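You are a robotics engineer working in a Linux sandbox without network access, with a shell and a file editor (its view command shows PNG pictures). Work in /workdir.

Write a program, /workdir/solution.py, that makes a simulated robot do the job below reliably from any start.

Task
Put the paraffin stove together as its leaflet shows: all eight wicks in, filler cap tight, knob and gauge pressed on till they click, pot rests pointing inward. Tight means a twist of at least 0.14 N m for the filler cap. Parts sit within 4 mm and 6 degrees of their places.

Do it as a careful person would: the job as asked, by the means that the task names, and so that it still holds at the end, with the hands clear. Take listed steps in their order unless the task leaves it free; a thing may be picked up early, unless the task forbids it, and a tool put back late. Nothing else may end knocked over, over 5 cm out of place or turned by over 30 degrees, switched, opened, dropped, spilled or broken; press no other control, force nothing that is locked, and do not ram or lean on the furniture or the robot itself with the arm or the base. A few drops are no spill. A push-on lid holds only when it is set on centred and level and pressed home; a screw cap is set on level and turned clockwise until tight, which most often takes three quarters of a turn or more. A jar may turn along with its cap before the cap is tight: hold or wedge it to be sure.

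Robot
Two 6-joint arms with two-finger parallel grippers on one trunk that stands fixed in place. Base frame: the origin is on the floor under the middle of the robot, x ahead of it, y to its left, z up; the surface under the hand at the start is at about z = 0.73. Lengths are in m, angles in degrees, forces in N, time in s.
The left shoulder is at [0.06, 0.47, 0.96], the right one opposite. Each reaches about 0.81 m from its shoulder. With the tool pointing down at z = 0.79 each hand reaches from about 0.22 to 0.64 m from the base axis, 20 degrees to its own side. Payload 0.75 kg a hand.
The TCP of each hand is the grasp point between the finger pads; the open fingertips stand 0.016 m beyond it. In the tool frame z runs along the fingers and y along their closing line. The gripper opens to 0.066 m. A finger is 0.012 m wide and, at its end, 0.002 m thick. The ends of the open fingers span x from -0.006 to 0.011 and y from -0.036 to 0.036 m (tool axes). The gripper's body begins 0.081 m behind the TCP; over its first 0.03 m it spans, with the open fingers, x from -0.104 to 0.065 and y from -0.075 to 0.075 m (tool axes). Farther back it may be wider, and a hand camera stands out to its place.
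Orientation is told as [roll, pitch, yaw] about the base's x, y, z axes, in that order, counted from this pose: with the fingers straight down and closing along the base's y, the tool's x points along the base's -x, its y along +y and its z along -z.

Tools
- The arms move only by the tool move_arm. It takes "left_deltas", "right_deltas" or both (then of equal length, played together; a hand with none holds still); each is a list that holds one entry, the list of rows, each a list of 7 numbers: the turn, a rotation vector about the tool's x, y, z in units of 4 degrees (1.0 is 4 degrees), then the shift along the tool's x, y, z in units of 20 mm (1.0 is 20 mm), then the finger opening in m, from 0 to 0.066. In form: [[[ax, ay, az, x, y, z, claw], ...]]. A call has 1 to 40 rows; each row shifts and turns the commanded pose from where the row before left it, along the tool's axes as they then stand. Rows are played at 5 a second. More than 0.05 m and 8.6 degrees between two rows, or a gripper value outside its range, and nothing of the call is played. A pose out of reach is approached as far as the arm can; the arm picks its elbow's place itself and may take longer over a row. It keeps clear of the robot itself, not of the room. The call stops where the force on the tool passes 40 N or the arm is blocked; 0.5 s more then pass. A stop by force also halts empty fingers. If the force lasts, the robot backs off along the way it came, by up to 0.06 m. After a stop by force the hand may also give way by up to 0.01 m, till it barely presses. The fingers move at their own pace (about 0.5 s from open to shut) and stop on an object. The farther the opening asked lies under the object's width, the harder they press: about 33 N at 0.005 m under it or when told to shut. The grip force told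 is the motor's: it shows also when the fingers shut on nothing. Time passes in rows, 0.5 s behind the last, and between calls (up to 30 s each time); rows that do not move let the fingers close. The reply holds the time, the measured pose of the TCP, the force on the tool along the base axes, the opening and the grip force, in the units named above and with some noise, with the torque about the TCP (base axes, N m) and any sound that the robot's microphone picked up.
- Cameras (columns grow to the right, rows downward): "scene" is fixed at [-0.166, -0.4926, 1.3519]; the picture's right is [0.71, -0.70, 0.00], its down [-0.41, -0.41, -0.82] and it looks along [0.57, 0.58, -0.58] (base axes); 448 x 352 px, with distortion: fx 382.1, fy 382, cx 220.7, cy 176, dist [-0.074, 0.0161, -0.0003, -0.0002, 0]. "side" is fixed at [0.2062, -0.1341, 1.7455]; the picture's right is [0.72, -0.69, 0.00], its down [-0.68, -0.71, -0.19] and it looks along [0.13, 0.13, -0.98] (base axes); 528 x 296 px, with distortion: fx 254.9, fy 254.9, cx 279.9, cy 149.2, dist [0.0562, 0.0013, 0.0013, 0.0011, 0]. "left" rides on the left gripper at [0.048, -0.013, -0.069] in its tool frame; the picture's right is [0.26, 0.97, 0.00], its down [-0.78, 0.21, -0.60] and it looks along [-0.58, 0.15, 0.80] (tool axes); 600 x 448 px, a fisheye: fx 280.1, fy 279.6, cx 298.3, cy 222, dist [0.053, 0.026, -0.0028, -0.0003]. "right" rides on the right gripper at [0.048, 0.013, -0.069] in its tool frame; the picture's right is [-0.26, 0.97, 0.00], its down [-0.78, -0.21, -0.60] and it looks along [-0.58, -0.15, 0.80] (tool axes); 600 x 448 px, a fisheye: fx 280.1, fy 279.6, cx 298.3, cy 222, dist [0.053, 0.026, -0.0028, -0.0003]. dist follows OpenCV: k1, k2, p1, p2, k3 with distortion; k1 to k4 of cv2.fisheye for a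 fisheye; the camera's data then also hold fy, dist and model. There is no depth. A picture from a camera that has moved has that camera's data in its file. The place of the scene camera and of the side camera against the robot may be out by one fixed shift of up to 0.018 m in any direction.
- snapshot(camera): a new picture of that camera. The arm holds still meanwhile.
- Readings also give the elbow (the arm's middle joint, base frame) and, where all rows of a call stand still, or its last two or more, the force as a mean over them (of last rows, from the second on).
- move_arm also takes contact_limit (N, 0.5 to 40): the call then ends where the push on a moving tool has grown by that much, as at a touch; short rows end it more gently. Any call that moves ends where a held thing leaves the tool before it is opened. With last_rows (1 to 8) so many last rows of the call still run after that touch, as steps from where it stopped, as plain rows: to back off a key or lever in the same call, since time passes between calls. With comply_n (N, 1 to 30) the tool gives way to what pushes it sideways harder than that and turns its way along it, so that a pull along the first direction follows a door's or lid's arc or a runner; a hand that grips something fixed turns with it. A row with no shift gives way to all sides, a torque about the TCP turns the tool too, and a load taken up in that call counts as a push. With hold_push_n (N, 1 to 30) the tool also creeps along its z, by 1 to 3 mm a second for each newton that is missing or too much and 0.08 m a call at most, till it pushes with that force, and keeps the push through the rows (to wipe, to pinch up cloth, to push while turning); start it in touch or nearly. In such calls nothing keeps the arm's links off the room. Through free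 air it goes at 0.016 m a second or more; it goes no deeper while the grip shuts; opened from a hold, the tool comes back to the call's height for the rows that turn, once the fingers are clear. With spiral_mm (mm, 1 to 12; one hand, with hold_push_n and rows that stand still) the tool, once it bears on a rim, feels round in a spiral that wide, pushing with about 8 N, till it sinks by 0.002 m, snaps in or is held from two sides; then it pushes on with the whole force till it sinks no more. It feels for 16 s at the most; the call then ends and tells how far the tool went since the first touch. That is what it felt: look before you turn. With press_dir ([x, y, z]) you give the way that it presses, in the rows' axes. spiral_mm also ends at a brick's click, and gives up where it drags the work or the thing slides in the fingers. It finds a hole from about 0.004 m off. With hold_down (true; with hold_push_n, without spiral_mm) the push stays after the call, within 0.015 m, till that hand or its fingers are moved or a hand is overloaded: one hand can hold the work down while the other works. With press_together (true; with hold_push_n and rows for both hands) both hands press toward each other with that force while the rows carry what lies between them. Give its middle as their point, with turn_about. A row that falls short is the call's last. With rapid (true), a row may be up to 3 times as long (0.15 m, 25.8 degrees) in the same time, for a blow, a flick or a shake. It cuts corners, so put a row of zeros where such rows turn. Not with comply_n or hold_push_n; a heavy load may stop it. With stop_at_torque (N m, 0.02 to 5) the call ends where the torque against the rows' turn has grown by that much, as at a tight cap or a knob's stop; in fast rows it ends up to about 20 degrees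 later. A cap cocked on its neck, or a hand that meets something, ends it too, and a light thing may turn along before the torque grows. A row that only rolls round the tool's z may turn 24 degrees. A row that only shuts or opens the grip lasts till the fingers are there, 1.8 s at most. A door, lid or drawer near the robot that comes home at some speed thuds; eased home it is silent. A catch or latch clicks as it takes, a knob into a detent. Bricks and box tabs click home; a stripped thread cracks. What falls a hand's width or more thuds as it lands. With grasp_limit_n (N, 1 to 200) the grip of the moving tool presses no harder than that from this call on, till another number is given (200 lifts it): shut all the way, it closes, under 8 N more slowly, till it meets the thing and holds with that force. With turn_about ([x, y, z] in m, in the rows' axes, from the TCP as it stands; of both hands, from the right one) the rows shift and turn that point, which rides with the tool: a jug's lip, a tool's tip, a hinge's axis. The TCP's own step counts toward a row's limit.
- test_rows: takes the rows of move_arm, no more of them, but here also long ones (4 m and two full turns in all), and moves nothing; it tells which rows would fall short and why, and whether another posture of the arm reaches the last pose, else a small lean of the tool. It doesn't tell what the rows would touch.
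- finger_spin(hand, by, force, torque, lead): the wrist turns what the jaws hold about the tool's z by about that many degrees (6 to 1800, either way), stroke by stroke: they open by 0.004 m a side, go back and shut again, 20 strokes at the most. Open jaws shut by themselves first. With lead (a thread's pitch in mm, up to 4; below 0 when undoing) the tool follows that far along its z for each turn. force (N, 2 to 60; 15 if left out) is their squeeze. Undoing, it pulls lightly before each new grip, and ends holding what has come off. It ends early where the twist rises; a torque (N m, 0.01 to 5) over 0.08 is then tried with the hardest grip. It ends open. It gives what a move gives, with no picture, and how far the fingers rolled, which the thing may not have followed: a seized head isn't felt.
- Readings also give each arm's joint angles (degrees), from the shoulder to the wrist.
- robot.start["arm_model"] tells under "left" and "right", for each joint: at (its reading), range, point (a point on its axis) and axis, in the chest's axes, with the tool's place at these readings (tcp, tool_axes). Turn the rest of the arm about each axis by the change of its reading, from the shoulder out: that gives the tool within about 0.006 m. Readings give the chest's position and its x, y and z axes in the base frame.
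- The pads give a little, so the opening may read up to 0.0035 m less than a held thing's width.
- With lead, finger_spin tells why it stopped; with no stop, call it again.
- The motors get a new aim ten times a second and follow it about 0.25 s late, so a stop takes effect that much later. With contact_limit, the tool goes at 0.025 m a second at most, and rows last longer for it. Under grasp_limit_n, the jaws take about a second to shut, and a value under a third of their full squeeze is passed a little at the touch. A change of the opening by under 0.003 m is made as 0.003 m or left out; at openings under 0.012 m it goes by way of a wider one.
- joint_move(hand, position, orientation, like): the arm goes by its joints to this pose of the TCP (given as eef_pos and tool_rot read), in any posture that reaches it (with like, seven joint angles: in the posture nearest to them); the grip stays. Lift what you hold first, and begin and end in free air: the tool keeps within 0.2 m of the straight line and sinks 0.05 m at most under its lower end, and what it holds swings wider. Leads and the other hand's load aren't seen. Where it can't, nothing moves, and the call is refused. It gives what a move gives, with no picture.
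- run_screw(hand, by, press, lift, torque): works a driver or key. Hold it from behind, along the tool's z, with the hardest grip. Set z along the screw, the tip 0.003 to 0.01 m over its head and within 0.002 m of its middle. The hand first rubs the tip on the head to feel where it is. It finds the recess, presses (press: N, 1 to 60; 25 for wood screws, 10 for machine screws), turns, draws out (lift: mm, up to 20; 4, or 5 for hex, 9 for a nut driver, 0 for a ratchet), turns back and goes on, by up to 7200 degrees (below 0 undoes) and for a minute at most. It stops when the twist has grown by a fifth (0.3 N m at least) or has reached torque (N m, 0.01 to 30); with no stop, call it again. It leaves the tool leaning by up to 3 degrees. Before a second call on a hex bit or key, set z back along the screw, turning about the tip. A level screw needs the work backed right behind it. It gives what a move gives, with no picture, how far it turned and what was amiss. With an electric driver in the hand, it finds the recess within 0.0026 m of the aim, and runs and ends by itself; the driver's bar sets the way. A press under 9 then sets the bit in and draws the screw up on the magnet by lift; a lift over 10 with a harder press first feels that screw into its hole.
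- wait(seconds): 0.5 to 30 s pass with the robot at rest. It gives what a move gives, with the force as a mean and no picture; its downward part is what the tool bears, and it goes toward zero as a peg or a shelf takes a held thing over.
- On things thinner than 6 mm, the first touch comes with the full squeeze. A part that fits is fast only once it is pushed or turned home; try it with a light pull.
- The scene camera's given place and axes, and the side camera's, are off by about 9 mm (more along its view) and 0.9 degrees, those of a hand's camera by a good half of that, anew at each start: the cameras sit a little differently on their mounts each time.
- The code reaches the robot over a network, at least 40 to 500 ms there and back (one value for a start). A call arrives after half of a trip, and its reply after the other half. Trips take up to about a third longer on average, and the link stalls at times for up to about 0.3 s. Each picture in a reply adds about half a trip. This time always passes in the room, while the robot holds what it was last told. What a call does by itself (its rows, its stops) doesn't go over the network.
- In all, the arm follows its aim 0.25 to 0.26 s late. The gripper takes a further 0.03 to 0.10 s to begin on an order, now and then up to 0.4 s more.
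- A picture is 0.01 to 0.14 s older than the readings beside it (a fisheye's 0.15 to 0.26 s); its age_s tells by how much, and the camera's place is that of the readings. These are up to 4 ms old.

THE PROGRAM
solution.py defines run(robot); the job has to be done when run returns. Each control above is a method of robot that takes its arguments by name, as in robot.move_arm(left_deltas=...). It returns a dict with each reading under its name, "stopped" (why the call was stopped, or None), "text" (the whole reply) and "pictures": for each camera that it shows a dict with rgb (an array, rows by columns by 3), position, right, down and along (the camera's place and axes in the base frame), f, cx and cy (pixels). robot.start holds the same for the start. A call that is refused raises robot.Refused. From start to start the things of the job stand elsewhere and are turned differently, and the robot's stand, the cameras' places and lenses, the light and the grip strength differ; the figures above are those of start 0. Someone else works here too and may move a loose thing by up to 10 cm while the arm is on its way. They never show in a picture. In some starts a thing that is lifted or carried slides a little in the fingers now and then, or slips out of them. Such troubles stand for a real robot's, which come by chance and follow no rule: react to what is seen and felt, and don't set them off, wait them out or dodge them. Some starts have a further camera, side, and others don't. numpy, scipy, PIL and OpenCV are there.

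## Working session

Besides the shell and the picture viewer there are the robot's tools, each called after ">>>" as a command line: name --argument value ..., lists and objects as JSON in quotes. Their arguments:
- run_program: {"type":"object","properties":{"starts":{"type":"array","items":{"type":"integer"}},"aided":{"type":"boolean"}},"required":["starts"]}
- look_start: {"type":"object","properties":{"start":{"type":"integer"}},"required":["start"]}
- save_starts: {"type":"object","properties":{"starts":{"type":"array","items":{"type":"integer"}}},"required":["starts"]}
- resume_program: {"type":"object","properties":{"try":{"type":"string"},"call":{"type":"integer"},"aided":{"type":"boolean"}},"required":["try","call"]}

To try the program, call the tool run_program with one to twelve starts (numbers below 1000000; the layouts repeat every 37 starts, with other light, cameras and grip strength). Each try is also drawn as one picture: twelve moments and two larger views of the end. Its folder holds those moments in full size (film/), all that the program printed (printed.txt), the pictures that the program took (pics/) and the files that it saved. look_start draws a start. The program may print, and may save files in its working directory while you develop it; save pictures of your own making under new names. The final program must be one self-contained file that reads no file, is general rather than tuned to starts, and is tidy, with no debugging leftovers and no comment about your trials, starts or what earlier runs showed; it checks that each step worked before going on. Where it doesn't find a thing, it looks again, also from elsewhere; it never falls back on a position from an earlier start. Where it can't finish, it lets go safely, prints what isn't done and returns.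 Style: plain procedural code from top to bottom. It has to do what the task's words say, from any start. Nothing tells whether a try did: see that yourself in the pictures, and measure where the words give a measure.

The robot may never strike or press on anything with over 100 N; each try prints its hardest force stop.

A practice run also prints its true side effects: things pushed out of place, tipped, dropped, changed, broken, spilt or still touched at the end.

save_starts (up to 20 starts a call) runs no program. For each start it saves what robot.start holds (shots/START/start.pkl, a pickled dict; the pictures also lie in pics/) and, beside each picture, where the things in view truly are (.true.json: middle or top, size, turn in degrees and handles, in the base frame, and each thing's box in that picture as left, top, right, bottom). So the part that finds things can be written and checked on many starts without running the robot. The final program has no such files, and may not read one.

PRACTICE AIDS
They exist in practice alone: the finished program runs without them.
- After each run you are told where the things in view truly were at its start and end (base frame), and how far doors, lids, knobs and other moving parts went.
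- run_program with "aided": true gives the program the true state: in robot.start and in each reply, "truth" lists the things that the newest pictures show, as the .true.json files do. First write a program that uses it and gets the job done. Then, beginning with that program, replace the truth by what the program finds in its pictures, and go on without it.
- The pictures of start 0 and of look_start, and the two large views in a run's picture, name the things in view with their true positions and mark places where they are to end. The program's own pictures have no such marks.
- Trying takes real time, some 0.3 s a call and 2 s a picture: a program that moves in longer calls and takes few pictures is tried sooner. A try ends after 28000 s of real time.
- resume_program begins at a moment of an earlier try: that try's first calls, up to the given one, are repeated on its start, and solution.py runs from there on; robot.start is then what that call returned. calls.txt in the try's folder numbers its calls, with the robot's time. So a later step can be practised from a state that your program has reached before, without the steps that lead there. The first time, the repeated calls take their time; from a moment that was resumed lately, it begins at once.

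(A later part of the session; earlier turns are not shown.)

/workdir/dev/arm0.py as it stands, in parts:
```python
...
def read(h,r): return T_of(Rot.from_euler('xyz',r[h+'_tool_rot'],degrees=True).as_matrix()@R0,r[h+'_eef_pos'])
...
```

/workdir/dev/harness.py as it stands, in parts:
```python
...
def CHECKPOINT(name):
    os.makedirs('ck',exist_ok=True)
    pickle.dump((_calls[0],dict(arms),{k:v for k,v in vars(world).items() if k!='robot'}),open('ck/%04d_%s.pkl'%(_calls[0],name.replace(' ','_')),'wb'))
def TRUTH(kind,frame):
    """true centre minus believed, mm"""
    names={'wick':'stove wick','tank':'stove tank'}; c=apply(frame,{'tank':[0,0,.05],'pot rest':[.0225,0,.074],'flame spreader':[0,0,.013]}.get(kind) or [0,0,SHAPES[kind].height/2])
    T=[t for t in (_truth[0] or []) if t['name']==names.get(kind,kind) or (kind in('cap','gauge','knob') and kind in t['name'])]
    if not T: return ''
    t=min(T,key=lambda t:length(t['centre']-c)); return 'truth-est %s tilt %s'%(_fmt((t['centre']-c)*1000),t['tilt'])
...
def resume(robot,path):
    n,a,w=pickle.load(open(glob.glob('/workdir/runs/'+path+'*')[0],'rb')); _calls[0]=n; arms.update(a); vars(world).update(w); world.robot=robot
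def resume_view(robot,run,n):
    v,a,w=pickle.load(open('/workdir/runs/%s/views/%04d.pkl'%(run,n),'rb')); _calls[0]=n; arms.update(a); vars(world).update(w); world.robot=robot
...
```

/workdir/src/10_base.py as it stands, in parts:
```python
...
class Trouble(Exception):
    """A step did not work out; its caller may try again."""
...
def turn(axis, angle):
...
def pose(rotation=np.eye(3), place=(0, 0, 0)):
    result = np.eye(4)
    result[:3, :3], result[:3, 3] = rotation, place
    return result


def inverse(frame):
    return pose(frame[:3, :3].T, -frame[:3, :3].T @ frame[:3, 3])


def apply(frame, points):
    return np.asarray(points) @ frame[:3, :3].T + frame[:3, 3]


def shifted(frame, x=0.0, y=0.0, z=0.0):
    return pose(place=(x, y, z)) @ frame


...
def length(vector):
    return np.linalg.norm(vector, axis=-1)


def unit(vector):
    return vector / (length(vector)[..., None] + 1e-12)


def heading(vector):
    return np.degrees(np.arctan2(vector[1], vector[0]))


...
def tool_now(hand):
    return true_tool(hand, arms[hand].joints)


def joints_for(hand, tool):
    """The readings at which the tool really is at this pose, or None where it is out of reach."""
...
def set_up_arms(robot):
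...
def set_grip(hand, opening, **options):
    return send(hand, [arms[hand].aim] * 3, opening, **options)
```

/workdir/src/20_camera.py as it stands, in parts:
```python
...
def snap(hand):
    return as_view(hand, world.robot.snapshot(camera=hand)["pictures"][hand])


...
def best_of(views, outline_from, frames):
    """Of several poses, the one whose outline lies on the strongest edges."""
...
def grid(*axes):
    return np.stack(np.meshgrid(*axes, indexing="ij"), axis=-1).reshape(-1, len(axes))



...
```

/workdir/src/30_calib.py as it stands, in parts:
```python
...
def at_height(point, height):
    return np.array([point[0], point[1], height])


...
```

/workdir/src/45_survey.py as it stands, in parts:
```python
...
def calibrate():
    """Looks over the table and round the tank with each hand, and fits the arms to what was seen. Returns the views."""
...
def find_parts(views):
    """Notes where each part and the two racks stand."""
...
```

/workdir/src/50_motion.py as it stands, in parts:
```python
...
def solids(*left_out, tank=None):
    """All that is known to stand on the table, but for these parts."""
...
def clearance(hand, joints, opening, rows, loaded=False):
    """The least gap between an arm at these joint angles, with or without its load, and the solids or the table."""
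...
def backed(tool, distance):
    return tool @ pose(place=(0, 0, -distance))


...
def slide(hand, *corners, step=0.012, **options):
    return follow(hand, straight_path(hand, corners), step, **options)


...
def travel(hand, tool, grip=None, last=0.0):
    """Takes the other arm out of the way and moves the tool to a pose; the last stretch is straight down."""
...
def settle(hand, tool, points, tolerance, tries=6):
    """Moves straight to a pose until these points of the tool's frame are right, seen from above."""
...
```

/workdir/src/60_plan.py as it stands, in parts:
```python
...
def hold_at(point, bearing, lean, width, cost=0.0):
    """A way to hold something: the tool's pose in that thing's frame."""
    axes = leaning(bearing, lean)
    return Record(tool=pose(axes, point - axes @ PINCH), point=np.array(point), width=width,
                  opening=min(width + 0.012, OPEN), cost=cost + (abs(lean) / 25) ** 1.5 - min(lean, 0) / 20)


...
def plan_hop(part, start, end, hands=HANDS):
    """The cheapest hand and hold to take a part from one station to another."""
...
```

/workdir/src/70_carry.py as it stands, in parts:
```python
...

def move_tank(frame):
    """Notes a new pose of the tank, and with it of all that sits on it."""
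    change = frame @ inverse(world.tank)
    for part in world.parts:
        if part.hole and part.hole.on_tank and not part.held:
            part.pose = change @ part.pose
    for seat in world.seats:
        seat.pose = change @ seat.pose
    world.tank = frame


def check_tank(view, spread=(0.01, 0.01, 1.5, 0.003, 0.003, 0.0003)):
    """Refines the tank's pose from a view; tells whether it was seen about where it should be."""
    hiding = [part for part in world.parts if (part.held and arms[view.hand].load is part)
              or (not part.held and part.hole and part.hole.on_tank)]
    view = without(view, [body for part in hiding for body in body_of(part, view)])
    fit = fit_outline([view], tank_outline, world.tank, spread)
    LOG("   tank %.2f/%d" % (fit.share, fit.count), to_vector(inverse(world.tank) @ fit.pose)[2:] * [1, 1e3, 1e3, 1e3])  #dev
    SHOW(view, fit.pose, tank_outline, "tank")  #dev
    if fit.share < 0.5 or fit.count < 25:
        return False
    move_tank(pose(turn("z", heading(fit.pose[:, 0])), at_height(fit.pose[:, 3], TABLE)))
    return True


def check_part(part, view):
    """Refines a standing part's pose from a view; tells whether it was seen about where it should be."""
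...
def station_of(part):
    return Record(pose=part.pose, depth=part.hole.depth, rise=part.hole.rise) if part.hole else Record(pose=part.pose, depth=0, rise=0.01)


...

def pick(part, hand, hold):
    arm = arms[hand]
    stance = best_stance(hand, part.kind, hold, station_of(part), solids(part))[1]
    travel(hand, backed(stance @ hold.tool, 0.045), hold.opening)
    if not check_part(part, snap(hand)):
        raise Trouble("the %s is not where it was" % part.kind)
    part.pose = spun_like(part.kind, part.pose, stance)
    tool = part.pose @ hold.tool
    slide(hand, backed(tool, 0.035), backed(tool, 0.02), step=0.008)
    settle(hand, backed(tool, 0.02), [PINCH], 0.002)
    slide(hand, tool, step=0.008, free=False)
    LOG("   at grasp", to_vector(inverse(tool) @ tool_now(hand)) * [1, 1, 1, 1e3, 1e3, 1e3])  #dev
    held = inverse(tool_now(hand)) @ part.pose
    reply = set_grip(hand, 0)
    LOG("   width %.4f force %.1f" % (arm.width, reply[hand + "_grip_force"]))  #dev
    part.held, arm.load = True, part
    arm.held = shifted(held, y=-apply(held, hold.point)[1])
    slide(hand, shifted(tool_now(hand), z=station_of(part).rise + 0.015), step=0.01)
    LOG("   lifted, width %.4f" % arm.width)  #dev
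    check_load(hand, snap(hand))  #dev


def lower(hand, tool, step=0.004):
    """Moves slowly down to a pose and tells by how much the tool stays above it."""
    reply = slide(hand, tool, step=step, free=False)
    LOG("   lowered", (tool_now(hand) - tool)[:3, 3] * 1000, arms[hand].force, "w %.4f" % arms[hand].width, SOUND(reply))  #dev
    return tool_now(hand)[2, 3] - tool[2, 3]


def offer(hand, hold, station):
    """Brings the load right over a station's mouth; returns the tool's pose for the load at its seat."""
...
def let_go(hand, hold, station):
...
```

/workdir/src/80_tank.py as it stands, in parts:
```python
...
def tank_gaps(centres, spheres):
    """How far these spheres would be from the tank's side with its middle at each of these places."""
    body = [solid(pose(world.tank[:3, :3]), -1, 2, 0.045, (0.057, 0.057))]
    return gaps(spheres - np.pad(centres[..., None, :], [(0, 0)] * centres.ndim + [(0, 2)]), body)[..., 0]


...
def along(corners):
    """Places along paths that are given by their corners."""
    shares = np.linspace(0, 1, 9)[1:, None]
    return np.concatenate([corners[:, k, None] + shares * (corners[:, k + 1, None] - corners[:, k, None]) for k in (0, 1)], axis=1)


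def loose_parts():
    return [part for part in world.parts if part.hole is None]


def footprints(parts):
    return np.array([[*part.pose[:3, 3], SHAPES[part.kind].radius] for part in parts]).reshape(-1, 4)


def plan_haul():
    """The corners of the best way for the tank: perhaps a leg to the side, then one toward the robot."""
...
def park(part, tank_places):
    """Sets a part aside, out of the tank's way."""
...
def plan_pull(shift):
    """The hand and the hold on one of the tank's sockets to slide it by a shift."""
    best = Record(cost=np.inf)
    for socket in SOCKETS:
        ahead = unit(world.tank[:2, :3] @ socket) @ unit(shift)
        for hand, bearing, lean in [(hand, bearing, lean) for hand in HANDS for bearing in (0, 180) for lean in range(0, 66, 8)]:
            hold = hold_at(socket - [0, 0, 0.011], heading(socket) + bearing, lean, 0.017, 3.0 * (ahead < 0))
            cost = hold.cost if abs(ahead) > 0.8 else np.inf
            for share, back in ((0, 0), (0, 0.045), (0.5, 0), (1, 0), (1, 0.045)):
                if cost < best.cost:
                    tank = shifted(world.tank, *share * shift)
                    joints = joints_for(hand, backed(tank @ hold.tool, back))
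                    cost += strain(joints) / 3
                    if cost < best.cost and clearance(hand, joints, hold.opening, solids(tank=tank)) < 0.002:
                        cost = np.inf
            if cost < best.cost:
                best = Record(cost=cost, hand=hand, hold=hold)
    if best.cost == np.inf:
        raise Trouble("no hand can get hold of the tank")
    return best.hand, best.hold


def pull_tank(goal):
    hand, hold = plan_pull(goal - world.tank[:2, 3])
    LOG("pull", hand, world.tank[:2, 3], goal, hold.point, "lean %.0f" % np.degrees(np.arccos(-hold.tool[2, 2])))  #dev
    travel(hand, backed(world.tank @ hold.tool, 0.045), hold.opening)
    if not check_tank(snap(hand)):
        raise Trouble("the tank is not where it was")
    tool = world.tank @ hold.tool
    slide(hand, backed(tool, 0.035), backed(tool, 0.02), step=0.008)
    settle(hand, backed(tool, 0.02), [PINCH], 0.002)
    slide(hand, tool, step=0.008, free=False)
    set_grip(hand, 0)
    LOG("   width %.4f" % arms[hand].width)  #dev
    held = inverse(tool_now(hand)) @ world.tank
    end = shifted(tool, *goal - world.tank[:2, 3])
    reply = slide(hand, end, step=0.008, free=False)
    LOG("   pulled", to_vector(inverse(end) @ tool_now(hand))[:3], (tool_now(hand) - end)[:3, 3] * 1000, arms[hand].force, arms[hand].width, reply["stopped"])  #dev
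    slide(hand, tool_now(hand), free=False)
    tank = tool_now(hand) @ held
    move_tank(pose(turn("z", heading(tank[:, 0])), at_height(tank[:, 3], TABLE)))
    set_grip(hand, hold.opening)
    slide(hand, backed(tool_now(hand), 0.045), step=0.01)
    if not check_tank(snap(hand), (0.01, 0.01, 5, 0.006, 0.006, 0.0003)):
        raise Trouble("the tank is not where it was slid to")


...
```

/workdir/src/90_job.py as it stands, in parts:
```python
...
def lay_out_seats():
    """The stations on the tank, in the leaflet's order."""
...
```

```bash
cd /workdir && cut -c1-220 runs/015_start2/log.txt | grep -v settle
```

```text
  87    tank 0.66/110 [-0.016  0.547  0.553  0.373]
  91 variant 0.028 0.005 0.006 25 [564.  56. 780.  91.   0.] [-0.8 -0.7  5.5]
  93   hand [-15.9  -2.8   0.3] [-0.6 -0.3 -1.3] tank [-15.   0.   0.   1.   0.] F [11.1 -3.1 -4.5] 0.0168
  95   hand [-45.1 -16.6   0.5] [-1.1 -0.2 -2.1] tank [-44.  -9.   0.   4.   0.] F [ 9.2 -5.7 -4.5] 0.0172
  99 best [ 2.   0.9 -1.9  0. ]
  99    tank 0.71/137 [-0.8 -1.1  0.8  0.3]
 100 True truth-est [ 2.9 -1.9  0. ] tilt 0 [520.  47. 780.  94.   0.]
 102    tank 0.65/106 [-0.018 -0.162  0.055  0.199]
 106 variant 0.028 0.005 0.006 -25 [520.  47. 780.  95.   0.] [-1.6  0.8  5.1]
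 108   hand [-25.   12.8   0.2] [-0.049 -0.206  0.831] tank [-24.  12.   0.  -1.   0.] F [ 8.2 -6.5 -7.3] 0.0168
 110   hand [-51.4  23.7   0. ] [-0.014 -0.25   0.837] tank [-49.  23.   0.  -1.   0.] F [ 8.3 -6.8 -5.5] 0.0168
 114 best [ 0. -0. -2.  0.]
 114    tank 0.77/143 [-0.039 -0.311  0.219 -0.027]
 115 True truth-est [ 2.8 -1.6  0. ] tilt 0 [470.  70. 780.  94.   0.]
 117    tank 0.72/114 [-0.153  0.035  0.393  0.366]
 121 variant 0.028 0.005 0.006 0 [470.  70. 780.  94.   0.] [-1.1  1.4  2. ]
 123   hand [-25.4   3.3   0.4] [-0.761 -0.044 -0.657] tank [-24.   4.   0.   0.   0.] F [ 3.9 -1.7 -9.3] 0.0168
 125   hand [-51.    1.5   0.4] [-0.7 -0.6 -1.6] tank [-49.   5.   0.   1.   0.] F [ 8.  -2.9 -6.3] 0.0168
 127   hand [-80.5  -0.1   0.6] [-0.8 -0.6 -1.6] tank [-77.   4.   0.   1.   0.] F [ 8.2 -3.9 -5.2] 0.0168
 129   hand [-109.7   -3.4    0.7] [-0.8 -0.3 -1.4] tank [-105.    1.    0.    2.    0.] F [ 6.1 -4.  -7.8] 0.0168
 133 best [ 0.  0. -6.  0.]
 133    tank 0.76/140 [ 0.8 -0.4  1.4  0.1]
 134 True truth-est [ 3.4 -0.2  0. ] tilt 0 [364.  71. 780.  96.   0.]
```

```bash
cd /workdir && python3 - <<'EOF'
p='/workdir/src/80_tank.py'; s=open(p).read()
s=s.replace("socket - [0, 0, 0.011], heading(socket) + bearing","socket - [0, 0, 0.028], heading(socket) + bearing")
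a=s.index("def pull_tank(goal):")
s=s[:a]+'''def pull_tank(shift):
    """Slides the tank a little way by one of its sockets, taking some of its weight."""
    hand, hold = plan_pull(shift)
    LOG("pull", hand, world.tank[:2, 3], shift, hold.point, "lean %.0f" % np.degrees(np.arccos(-hold.tool[2, 2])))  #dev
    travel(hand, backed(world.tank @ hold.tool, 0.06), hold.opening)
    if not check_tank(snap(hand)):
        raise Trouble("the tank is not where it was")
    tool = world.tank @ hold.tool
    close_in(hand, tool, 0.037)
    set_grip(hand, 0)
    held = inverse(tool_now(hand)) @ world.tank
    reply = slide(hand, shifted(tool, *shift + 0.008 * unit(shift), 0.005), step=0.006, free=False)
    LOG("   pulled", (tool_now(hand) - tool)[:3, 3] * 1000, arms[hand].force, arms[hand].width)  #dev
    slide(hand, tool_now(hand), free=False)
    move_tank(upright(tool_now(hand) @ held))
    set_grip(hand, hold.opening + 0.006)
    slide(hand, backed(tool_now(hand), 0.06), step=0.01)
    view = snap(hand)
    steps = np.arange(-0.008, 0.0081, 0.002)
    move_tank(best_of([view], tank_outline, [world.tank @ pose(turn("z", yaw), hold.point + [x, y, 0]) @ pose(place=-hold.point)
                                             for yaw, x, y in grid(np.arange(-12, 13, 2), steps, steps)]))
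    if not check_tank(view):
        raise Trouble("the tank is not where it was slid to")


def bring_tank():
    corners = plan_haul()
    LOG("haul", corners.ravel())  #dev
    places = along(corners[None])[0]
    for part in loose_parts():
        if tank_gaps(places, footprints([part])).min() < 0.015:
            park(part, places)
    for goal in corners[1:]:
        for _ in range(5):
            shift = goal - world.tank[:2, 3]
            if length(shift) > 0.02:
                pull_tank(shift / np.ceil(length(shift) / 0.085))
'''
s=s.replace("for share, back in ((0, 0), (0, 0.045), (0.5, 0), (1, 0), (1, 0.045)):","for share, back in ((0, 0), (0, 0.06), (1, 0), (1, 0.06)):")
open(p,'w').write(s)
p='/workdir/src/70_carry.py'; s=open(p).read()
s=s.replace('''    move_tank(pose(turn("z", heading(fit.pose[:, 0])), at_height(fit.pose[:, 3], TABLE)))
''','''    move_tank(upright(fit.pose))
''')
s=s.replace('''def move_tank(frame):''','''def upright(frame):
    return pose(turn("z", heading(frame[:, 0])), at_height(frame[:, 3], TABLE))


def move_tank(frame):''')
s=s.replace('''    slide(hand, backed(tool, 0.035), backed(tool, 0.02), step=0.008)
    settle(hand, backed(tool, 0.02), [PINCH], 0.002)
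    slide(hand, tool, step=0.008, free=False)
''','''    close_in(hand, tool, 0.02)
''')
s=s.replace('''def pick(part, hand, hold):''','''def close_in(hand, tool, last):
    """Brings the open fingers to a pose; they are lined up before the last stretch."""
    slide(hand, backed(tool, last + 0.015), backed(tool, last), step=0.008)
    settle(hand, backed(tool, last), [PINCH], 0.002)
    slide(hand, tool, step=0.008, free=False)


def pick(part, hand, hold):''')
open(p,'w').write(s)
EOF
cat > dev/main.py <<'EOF'
def main(robot):
    set_up_arms(robot)
    views=calibrate(); find_parts(views); lay_out_seats(); LOG(TRUTH('tank',world.tank)); CHECKPOINT('found')
    bring_tank(); LOG(TRUTH('tank',world.tank)); CHECKPOINT('hauled')
    seat=world.seats[0]; part=[p for p in world.parts if p.kind==seat.kind][0]
    hop=plan_hop(part,station_of(part),seat); hand=hop.hand; pick(part,hand,hop.hold)
    tool=offer(hand,hop.hold,seat); CHECKPOINT('offered')
    for dz in (0.008,0.005,0.002,-0.001,-0.004,-0.007):
        lower(hand,shifted(tool,z=dz)); LOG('dz',dz,'cap in tank',apply(inverse(world.tank),(tool_now(hand)@arms[hand].held)[:3,3])*1000)
    CHECKPOINT('lowered')
    let_go(hand,hop.hold,seat); check_part(part,snap(hand))
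EOF
```

```text
(no output)
```

>>> run_program --starts '[0,1,2]' --aided true

```text
start 0: the program ran to its end; ended at 322 s after 157 calls; force stops 0; side effects: none; picture: runs/016_start0/film.png
truly, at the start (base frame, m): stove tank middle [0.543, -0.045, 0.78], turned -81.0 degrees; stove wick middle [0.316, -0.146, 0.767], turned -22.0 degrees; stove wick middle [0.349, -0.16, 0.767], turned -22.0 degrees; stove wick middle [0.302, -0.179, 0.767], turned -22.0 degrees; stove wick middle [0.335, -0.193, 0.767], turned -22.0 degrees; stove wick middle [0.288, -0.212, 0.767], turned -22.0 degrees; stove wick middle [0.322, -0.226, 0.767], turned -22.0 degrees; stove wick middle [0.275, -0.246, 0.767], turned -22.0 degrees; stove wick middle [0.308, -0.259, 0.767], turned -22.0 degrees; inner sleeve middle [0.288, 0.235, 0.767], turned -102.0 degrees; outer sleeve middle [0.408, 0.17, 0.764], turned 109.0 degrees; heat shield middle [0.574, 0.218, 0.774], turned -134.0 degrees; flame spreader middle [0.288, 0.158, 0.743], turned -2.0 degrees; pot rest middle [0.498, -0.266, 0.819], turned -75.0 degrees; pot rest middle [0.539, -0.255, 0.819], turned -75.0 degrees; pot rest middle [0.579, -0.243, 0.819], turned -75.0 degrees
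truly, at the end (base frame, m): stove tank middle [0.357, -0.012, 0.78], turned -100.0 degrees; stove wick middle [0.316, -0.146, 0.767], turned -22.0 degrees; stove wick middle [0.349, -0.16, 0.767], turned -22.0 degrees; stove wick middle [0.302, -0.179, 0.767], turned -22.0 degrees; stove wick middle [0.335, -0.193, 0.767], turned -22.0 degrees; stove wick middle [0.288, -0.212, 0.767], turned -22.0 degrees; stove wick middle [0.322, -0.226, 0.767], turned -22.0 degrees; stove wick middle [0.275, -0.246, 0.767], turned -22.0 degrees; stove wick middle [0.308, -0.259, 0.767], turned -22.0 degrees; inner sleeve middle [0.288, 0.235, 0.767], turned -102.0 degrees; outer sleeve middle [0.403, 0.186, 0.764], turned 108.0 degrees; heat shield middle [0.574, 0.218, 0.774], turned -134.0 degrees; flame spreader middle [0.288, 0.158, 0.743], turned -2.0 degrees; pot rest middle [0.498, -0.266, 0.819], turned -75.0 degrees; pot rest middle [0.539, -0.255, 0.819], turned -75.0 degrees; pot rest middle [0.579, -0.243, 0.819], turned -75.0 degrees
calls 157 clock 322.0 cpu 21

start 1: the program ran to its end; ended at 316 s after 164 calls; force stops 0; side effects: none; picture: runs/016_start1/film.png
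truly, at the start (base frame, m): stove tank middle [0.593, 0.03, 0.78], turned -75.0 degrees; stove wick middle [0.369, -0.152, 0.767], turned 18.0 degrees; stove wick middle [0.403, -0.141, 0.767], turned 18.0 degrees; stove wick middle [0.381, -0.186, 0.767], turned 18.0 degrees; stove wick middle [0.415, -0.175, 0.767], turned 18.0 degrees; stove wick middle [0.392, -0.221, 0.767], turned 18.0 degrees; stove wick middle [0.426, -0.209, 0.767], turned 18.0 degrees; stove wick middle [0.403, -0.255, 0.767], turned 18.0 degrees; stove wick middle [0.437, -0.243, 0.767], turned 18.0 degrees; inner sleeve middle [0.308, 0.228, 0.767], turned 97.0 degrees; outer sleeve middle [0.403, 0.249, 0.764], turned -97.0 degrees; heat shield middle [0.685, 0.244, 0.774], turned 1.0 degrees; flame spreader middle [0.412, 0.073, 0.743], turned -131.0 degrees; pot rest middle [0.51, -0.175, 0.819], turned -85.0 degrees; pot rest middle [0.552, -0.171, 0.819], turned -85.0 degrees; pot rest middle [0.594, -0.167, 0.819], turned -85.0 degrees
truly, at the end (base frame, m): stove tank middle [0.375, 0.025, 0.78], turned -95.0 degrees; stove wick middle [0.369, -0.152, 0.767], turned 18.0 degrees; stove wick middle [0.403, -0.141, 0.767], turned 18.0 degrees; stove wick middle [0.381, -0.186, 0.767], turned 18.0 degrees; stove wick middle [0.415, -0.175, 0.767], turned 18.0 degrees; stove wick middle [0.392, -0.221, 0.767], turned 18.0 degrees; stove wick middle [0.426, -0.209, 0.767], turned 18.0 degrees; stove wick middle [0.403, -0.255, 0.767], turned 18.0 degrees; stove wick middle [0.437, -0.243, 0.767], turned 18.0 degrees; inner sleeve middle [0.308, 0.228, 0.767], turned 97.0 degrees; outer sleeve middle [0.403, 0.249, 0.764], turned -97.0 degrees; heat shield middle [0.685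, 0.244, 0.774], turned 1.0 degrees; flame spreader middle [0.51, 0.272, 0.743], turned -116.0 degrees; pot rest middle [0.51, -0.175, 0.819], turned -85.0 degrees; pot rest middle [0.552, -0.171, 0.819], turned -85.0 degrees; pot rest middle [0.594, -0.167, 0.819], turned -85.0 degrees
calls 164 clock 315.6 cpu 21

start 2: the program ran to its end; ended at 301 s after 139 calls; force stops 0; side effects: none; picture: runs/016_start2/film.png
truly, at the start (base frame, m): stove tank middle [0.564, 0.057, 0.78], turned 91.0 degrees; stove wick middle [0.356, -0.105, 0.767], turned -1.0 degrees; stove wick middle [0.392, -0.105, 0.767], turned -1.0 degrees; stove wick middle [0.355, -0.141, 0.767], turned -1.0 degrees; stove wick middle [0.391, -0.141, 0.767], turned -1.0 degrees; stove wick middle [0.355, -0.177, 0.767], turned -1.0 degrees; stove wick middle [0.391, -0.177, 0.767], turned -1.0 degrees; stove wick middle [0.354, -0.213, 0.767], turned -1.0 degrees; stove wick middle [0.39, -0.213, 0.767], turned -1.0 degrees; inner sleeve middle [0.389, 0.293, 0.767], turned -1.0 degrees; outer sleeve middle [0.492, 0.262, 0.764], turned 5.0 degrees; heat shield middle [0.64, 0.242, 0.774], turned 5.0 degrees; flame spreader middle [0.387, 0.192, 0.743], turned 132.0 degrees; pot rest middle [0.522, -0.23, 0.819], turned -88.0 degrees; pot rest middle [0.564, -0.229, 0.819], turned -88.0 degrees; pot rest middle [0.606, -0.227, 0.819], turned -88.0 degrees
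truly, at the end (base frame, m): stove tank middle [0.4, 0.041, 0.78], turned 101.0 degrees; stove wick middle [0.356, -0.105, 0.767], turned -1.0 degrees; stove wick middle [0.392, -0.105, 0.767], turned -1.0 degrees; stove wick middle [0.355, -0.141, 0.767], turned -1.0 degrees; stove wick middle [0.391, -0.141, 0.767], turned -1.0 degrees; stove wick middle [0.355, -0.177, 0.767], turned -1.0 degrees; stove wick middle [0.391, -0.177, 0.767], turned -1.0 degrees; stove wick middle [0.354, -0.213, 0.767], turned -1.0 degrees; stove wick middle [0.39, -0.213, 0.767], turned -1.0 degrees; inner sleeve middle [0.389, 0.293, 0.767], turned -1.0 degrees; outer sleeve middle [0.492, 0.262, 0.764], turned 5.0 degrees; heat shield middle [0.64, 0.242, 0.774], turned 5.0 degrees; flame spreader middle [0.387, 0.192, 0.743], turned 132.0 degrees; pot rest middle [0.522, -0.23, 0.819], turned -88.0 degrees; pot rest middle [0.564, -0.229, 0.819], turned -88.0 degrees; pot rest middle [0.606, -0.227, 0.819], turned -88.0 degrees
calls 139 clock 300.7 cpu 21
```

```bash
cd /workdir && for s in 0 1 2; do echo == $s; cut -c1-200 runs/016_start$s/log.txt | sed -n '/pull/,$p' | grep -v '^  File\|^    \|settle'; ls runs/016_start$s/ck; done
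```

```text
== 0
 100 pull right [ 0.546 -0.046] [-0.064  0.017] [-0.    -0.084  0.067] lean 0
 103    tank 0.68/125 [-0.053  0.406  0.047  0.001]
 110    pulled [-61.8  10.8   3.8] [ 8.1  1.7 -4.7] 0.0173
 114    tank 0.70/138 [ 0.001  0.048 -0.946 -0.055]
 114 pull right [ 0.485 -0.042] [-0.066  0.024] [-0.    -0.084  0.067] lean 0
 116    tank 0.71/131 [-0.029 -0.032 -0.15   0.206]
 120    pulled [-62.5  18.   -0.1] [ 8.   3.6 -7.7] 0.0176
 124    tank 0.66/136 [-0.936  0.725  0.621 -0.093]
 124 pull right [ 0.425 -0.032] [-0.072  0.037] [-0.    -0.084  0.067] lean 0
 126    tank 0.68/125 [-0.097  0.378 -0.41   0.211]
 130    pulled [-66.3  32.5   0.3] [  1.5 -10.1  -3.2] 0.018
 134    tank 0.69/141 [0.471 0.66  0.009 0.179]
 134 truth-est [-3.1  0.8  0. ] tilt 0
 137    cap 0.76/28 [-0.     0.    -0.    -0.32  -0.317  0.343]
 139    at grasp [-0.1  0.4  0.5  1.5  0.1 -1. ]
 140    width 0.0313 force 32.6
 141    lifted, width 0.0313
 142    load 0.78/18 [-0.5 -1.8 -0.   0.1  0.1  0.7]
 144    load 0.74/17 [-1.  -0.6 -0.  -0.  -0.3  0.3]
 144    tank 0.68/44 [ 0.25  -0.635  0.616  0.318]
 149    lowered [1.4 0.8 0.4] [-3.2  8.6  1. ] w 0.0313 
 149 dz 0.008 cap in tank [ 66.8 -66.7  70.4]
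 150    lowered [1.1 0.2 3.3] [ 1.5 -3.4 -0.1] w 0.0313 
 150 dz 0.005 cap in tank [ 67.6 -66.9  70.4]
 151    lowered [-0.705  0.449  0.971] [-2.6  7.8  1.9] w 0.0313 
 151 dz 0.002 cap in tank [ 67.6 -68.8  65. ]
 152    lowered [-0.7  0.3  4. ] [-1.8  0.6  8.3] w 0.0313 
 152 dz -0.001 cap in tank [ 67.7 -68.8  65. ]
 153    lowered [-0.6  0.3  7. ] [-1.2  1.3 12. ] w 0.0313 
 153 dz -0.004 cap in tank [ 67.7 -68.7  65. ]
 154    lowered [-0.7  0.3  9.9] [-4.3  6.5 12. ] w 0.0313 
 154 dz -0.007 cap in tank [ 67.7 -68.7  65. ]
 157    cap 0.65/13 [ 0.  -0.  -0.   1.6 -0.5  0.1]
0055_found.pkl
0134_hauled.pkl
0148_offered.pkl
0154_lowered.pkl
== 1
 100 pull right [0.599 0.028] [-0.073  0.002] [-0.    -0.084  0.067] lean 24
 103    tank 0.62/111 [-0.1   -0.022 -0.481  0.178]
 109    pulled [-69.3  -8.8   0.7] [11.   5.7 -5.6] 0.0173
 113    tank 0.62/116 [-0.559  0.432 -0.814  0.096]
 113 pull right [0.536 0.013] [-0.078  0.01 ] [-0.    -0.084  0.067] lean 16
 115    tank 0.61/102 [-0.197  0.489 -0.072  0.301]
 120    pulled [-75.4   2.   -0.8] [ 9.6  6.6 -7.6] 0.0173
 124    tank 0.62/116 [-0.91   0.283 -0.049  0.188]
 124 pull right [0.468 0.006] [-0.044  0.014] [-0.    -0.084  0.067] lean 0
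 126    tank 0.69/120 [0.015 0.125 0.073 0.057]
 130    pulled [-41.4   9.2   0.2] [ 7.4  5.2 -5.1] 0.0169
 134    tank 0.68/126 [-1.   0.5  0.7  0. ]
 134 pull right [0.426 0.011] [-0.047  0.022] [-0.    -0.084  0.067] lean 0
 136    tank 0.68/118 [ 0.02   0.252 -0.286  0.152]
 140    pulled [-45.2  20.8   1.5] [ 2.3  0.1 -8.2] 0.0176
 144    tank 0.67/122 [ 0.8 -0.3 -1.3  0.3]
 144 truth-est [-5.9  1.5  0. ] tilt 0
 146    cap 0.92/33 [-0.    -0.     0.    -0.134  0.233 -0.154]
 148    at grasp [ 0.1 -0.3 -0.4 -1.4 -0.8 -1.6]
 149    width 0.0310 force 33.2
 150    lifted, width 0.0310
 151    load 0.84/21 [ 0.371 -0.468  0.002  0.231 -0.065  0.527]
 153    load 0.36/9 [ 1.  -2.6  0.   0.7  0.5 -0.7]
 153    tank 0.62/90 [ 0.078 -0.38   0.278  0.189]
 156    lowered [0.6 0.6 2.7] [0.  1.3 1.8] w 0.0310 
 156 dz 0.008 cap in tank [ 67.2 -67.3  72.7]
 157    lowered [0.7 0.4 2.8] [-0.2  0.8  2.4] w 0.0310 
 157 dz 0.005 cap in tank [ 67.5 -67.2  69.8]
 158    lowered [0.7 0.3 3.8] [-0.5  0.5  3.3] w 0.0310 
 158 dz 0.002 cap in tank [ 67.6 -67.2  67.8]
 159    lowered [0.4 0.5 6.2] [-1.8 -1.5  8.5] w 0.0310 
 159 dz -0.001 cap in tank [ 67.3 -67.5  67.2]
 160    lowered [0.4 0.5 6.4] [-2.1 -1.9 14.2] w 0.0306 
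 160 dz -0.004 cap in tank [ 67.3 -67.5  64.4]
 161    lowered [0.5 0.6 9.3] [-2.7 -3.4 17. ] w 0.0306 
 161 dz -0.007 cap in tank [ 67.2 -67.4  64.3]
 164    cap 0.85/17 [-0.   0.  -0.   1.5 -0.4  0.2]
0055_found.pkl
0144_hauled.pkl
0155_offered.pkl
0161_lowered.pkl
== 2
  86 pull left [0.562 0.058] [-0.056 -0.009] [0.    0.084 0.067] lean 8
  88    tank 0.63/106 [-0.12   0.611  0.957  0.265]
  92    pulled [-52.8  -0.1   0.9] [ 9.5 -4.1 -6.2] 0.0172
  96    tank 0.67/128 [-0.8 -0.2  1.4  0.4]
  96 pull left [0.513 0.064] [-0.06  -0.016] [0.    0.084 0.067] lean 0
  98    tank 0.68/113 [-0.047  0.219 -0.049  0.181]
 102    pulled [-56.9  -9.5   0.3] [ 8.1 -3.3 -5.6] 0.0172
 106    tank 0.72/133 [-1.1 -0.9  1.1  0.2]
 106 pull left [0.458 0.06 ] [-0.064 -0.027] [0.    0.084 0.067] lean 0
 108    tank 0.70/118 [-0.032  0.216  0.444  0.316]
 113    pulled [-60.1 -23.6   1.3] [ 7.4 -3.2 -0.4] 0.0172
 117    tank 0.65/123 [0.2 1.1 1.  0.1]
 117 truth-est [ 3.5 -0.9  0. ] tilt 0
 119    cap 0.83/30 [ 0.    -0.    -0.     0.117 -0.183  0.059]
 121    at grasp [ 0.159  0.186  0.43   0.716 -0.396 -0.504]
 122    width 0.0316 force 33.2
 123    lifted, width 0.0316
 124    load 0.88/21 [-0.9 -1.1  0.  -0.5  0.2 -0.5]
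 126    load 0.65/15 [ 1.1  0.5  0.  -0.3  0.1  0.6]
 126    tank 0.50/24 [ 0.006 -0.511 -0.451 -0.275]
 131    lowered [ 0.069 -0.597  0.908] [-0.3 -0.2  0.7] w 0.0316 
 131 dz 0.008 cap in tank [ 67.4 -68.   70.9]
 132    lowered [ 0.55  -0.701  0.72 ] [0.  0.5 2.2] w 0.0316 
 132 dz 0.005 cap in tank [ 67.2 -68.4  67.7]
 133    lowered [ 0.8 -0.2  1.5] [ 0.2 -1.   1.8] w 0.0316 
 133 dz 0.002 cap in tank [ 67.6 -68.8  65.5]
 134    lowered [0.6 0.1 3.5] [-3.   2.6  9.1] w 0.0316 
 134 dz -0.001 cap in tank [ 68.  -68.6  64.5]
 135    lowered [0.7 0.1 6.4] [-3.9  4.7 11.5] w 0.0316 
 135 dz -0.004 cap in tank [ 68.  -68.7  64.4]
 136    lowered [0.9 0.1 9.2] [-2.3  3.6 17.4] w 0.0316 
 136 dz -0.007 cap in tank [ 67.9 -68.9  64.2]
 139    cap 0.80/16 [-0.   0.  -0.   2.  -0.2  0.2]
0055_found.pkl
0117_hauled.pkl
0130_offered.pkl
0136_lowered.pkl
```

```bash
cd /workdir && cat dev/mont.py | head -30; cat > dev/sh.py <<'EOF'
import sys,glob,cv2,numpy as np,os
# usage: sh.py size cols file-globs...
size,cols=int(sys.argv[1]),int(sys.argv[2]); fs=[f for g in sys.argv[3:] for f in sorted(glob.glob('/workdir/runs/'+g))]
ims=[]
for f in fs:
    im=cv2.imread(f); k=size/max(im.shape[:2]); im=cv2.resize(im,None,fx=k,fy=k,interpolation=cv2.INTER_AREA); o=np.zeros((size,size,3),np.uint8); o[:im.shape[0],:im.shape[1]]=im[:size,:size]
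    p=f.split('/'); cv2.putText(o,p[3].split('start')[-1]+':'+p[-1][:-4],(2,12),0,0.45,(0,255,255),1); ims.append(o)
while len(ims)%cols: ims.append(ims[0]*0)
cv2.imwrite('/workdir/v/m.jpg',np.vstack([np.hstack(ims[i:i+cols]) for i in range(0,len(ims),cols)]),[1,88]); print(len(fs))
EOF
python3 dev/sh.py 380 3 '016_start0/show/0144*' '016_start0/show/0157*' '016_start1/show/0153*' '016_start1/show/0164*' '016_start2/show/0126*' '016_start2/show/0139*'
```

```text
import sys, cv2, numpy as np
def mont(files, out, cols=3, scale=1.0, labels=None):
    ims=[]
    for i,f in enumerate(files):
        im=cv2.imread(f) if isinstance(f,str) else f
        im=cv2.resize(im,None,fx=scale,fy=scale,interpolation=cv2.INTER_CUBIC if scale>1 else cv2.INTER_AREA)
        lab = labels[i] if labels else (f[-28:] if isinstance(f,str) else str(i))
        cv2.putText(im,lab,(3,14),cv2.FONT_HERSHEY_SIMPLEX,0.45,(0,255,255),1,cv2.LINE_AA)
        ims.append(im)
    h=max(i.shape[0] for i in ims); w=max(i.shape[1] for i in ims)
    rows=(len(ims)+cols-1)//cols
    M=np.zeros((rows*h,cols*w,3),np.uint8)
    for i,im in enumerate(ims):
        M[(i//cols)*h:(i//cols)*h+im.shape[0],(i%cols)*w:(i%cols)*w+im.shape[1]]=im
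    cv2.imwrite(out,M)
if __name__=='__main__':
    mont(sys.argv[4:],sys.argv[1],int(sys.argv[2]),float(sys.argv[3]))
9
```

View /workdir/v/m.jpg

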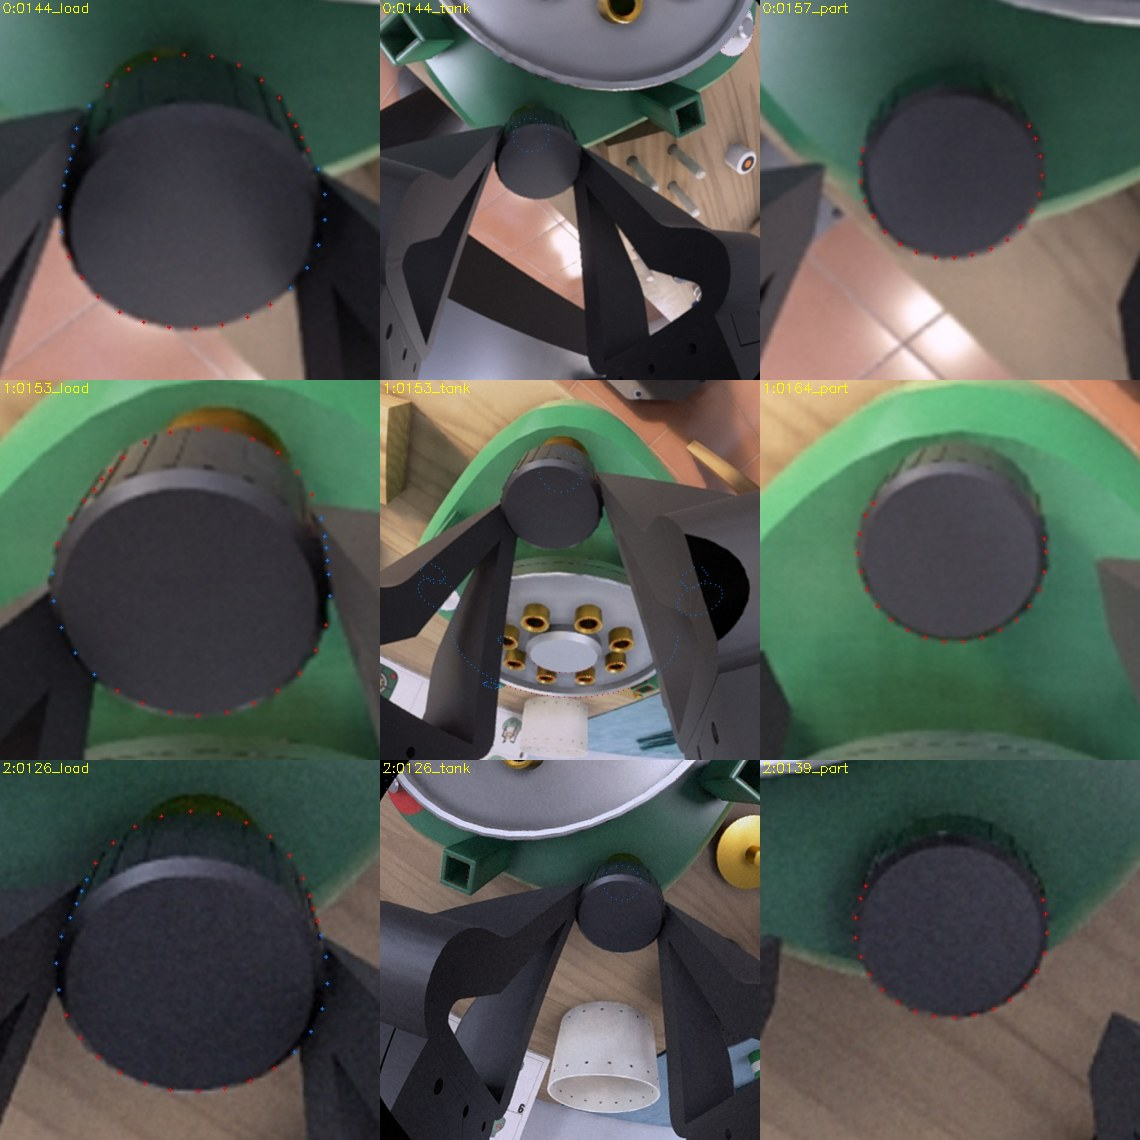

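```bash
cd /workdir && cat > dev/main.py <<'EOF'
def main(robot):
    resume_view(robot,'016_start%d'%START,{0:157,1:164,2:139}[START])
    part=[p for p in world.parts if p.kind=='cap'][0]
    best=(np.inf,)
    for hand in HANDS:
        for flip in (0,180):
            def tool_at(a,flip=flip): return world.tank@hold_at(at_height(NECK,0.073),heading(NECK)+flip+a,0,0.0326).tool
            J=[joints_for(hand,tool_at(a)) for a in (-45,0,45)]; c=sum(map(strain,J))
            if c<np.inf: LOG(hand,flip,c,[round(clearance(hand,joints_for(hand,tool_at(a)),0.042,solids(part))*1e3,1) for a in (-75,-60,-45,0,45,60,75) if joints_for(hand,tool_at(a)) is not None])
            if c<best[0]: best=(c,hand,tool_at)
    c,hand,tool_at=best; arm=arms[hand]
    travel(hand,backed(tool_at(45),0.04),0.044); close_in(hand,tool_at(45),0.02)
    for k in range(8):
        r=set_grip(hand,0,grasp_limit_n=20); r=set_grip(hand,0)
        LOG('stroke',k,'w',arm.width,r[hand+'_grip_force'],'tq',r[hand+'_ft_torque'],apply(inverse(world.tank),apply(tool_now(hand),PINCH))*1000)
        for a in (30,15,0,-15,-30,-45):
            r=slide(hand,shifted(tool_at(a),z=-0.002),free=False)
            lag=(arm.aim-arm.joints)[5]
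            LOG('   a',a,'tq',r[hand+'_ft_torque'],'F',arm.force,'roll lag %.2f'%lag,'w',arm.width,apply(inverse(world.tank),apply(tool_now(hand),PINCH))*1000)
            if abs(r[hand+'_ft_torque'][2])>0.25: return
        set_grip(hand,0.042); slide(hand,tool_at(0),tool_at(45),free=False)
EOF
```

```text
(no output)
```

>>> resume_program --try "016_start1" --call 164 --aided true

```text
start 1: the program ran to its end; ended at 477 s after 83 calls; force stops 0; side effects: ps tank is still touched; picture: runs/017_start1/film.png
truly, at the start (base frame, m): stove tank middle [0.593, 0.03, 0.78], turned -75.0 degrees; stove wick middle [0.369, -0.152, 0.767], turned 18.0 degrees; stove wick middle [0.403, -0.141, 0.767], turned 18.0 degrees; stove wick middle [0.381, -0.186, 0.767], turned 18.0 degrees; stove wick middle [0.415, -0.175, 0.767], turned 18.0 degrees; stove wick middle [0.392, -0.221, 0.767], turned 18.0 degrees; stove wick middle [0.426, -0.209, 0.767], turned 18.0 degrees; stove wick middle [0.403, -0.255, 0.767], turned 18.0 degrees; stove wick middle [0.437, -0.243, 0.767], turned 18.0 degrees; inner sleeve middle [0.308, 0.228, 0.767], turned 97.0 degrees; outer sleeve middle [0.403, 0.249, 0.764], turned -97.0 degrees; heat shield middle [0.685, 0.244, 0.774], turned 1.0 degrees; flame spreader middle [0.412, 0.073, 0.743], turned -131.0 degrees; pot rest middle [0.51, -0.175, 0.819], turned -85.0 degrees; pot rest middle [0.552, -0.171, 0.819], turned -85.0 degrees; pot rest middle [0.594, -0.167, 0.819], turned -85.0 degrees
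truly, at the end (base frame, m): stove tank middle [0.377, 0.026, 0.78], turned -95.0 degrees; stove wick middle [0.369, -0.152, 0.767], turned 18.0 degrees; stove wick middle [0.403, -0.141, 0.767], turned 18.0 degrees; stove wick middle [0.381, -0.186, 0.767], turned 18.0 degrees; stove wick middle [0.415, -0.175, 0.767], turned 18.0 degrees; stove wick middle [0.392, -0.221, 0.767], turned 18.0 degrees; stove wick middle [0.426, -0.209, 0.767], turned 18.0 degrees; stove wick middle [0.403, -0.255, 0.767], turned 18.0 degrees; stove wick middle [0.437, -0.243, 0.767], turned 18.0 degrees; inner sleeve middle [0.308, 0.228, 0.767], turned 97.0 degrees; outer sleeve middle [0.403, 0.249, 0.764], turned -97.0 degrees; heat shield middle [0.685, 0.244, 0.774], turned 1.0 degrees; flame spreader middle [0.51, 0.272, 0.743], turned -116.0 degrees; pot rest middle [0.51, -0.175, 0.819], turned -85.0 degrees; pot rest middle [0.552, -0.171, 0.819], turned -85.0 degrees; pot rest middle [0.594, -0.167, 0.819], turned -85.0 degrees
calls 247 clock 477.0 cpu 1
```

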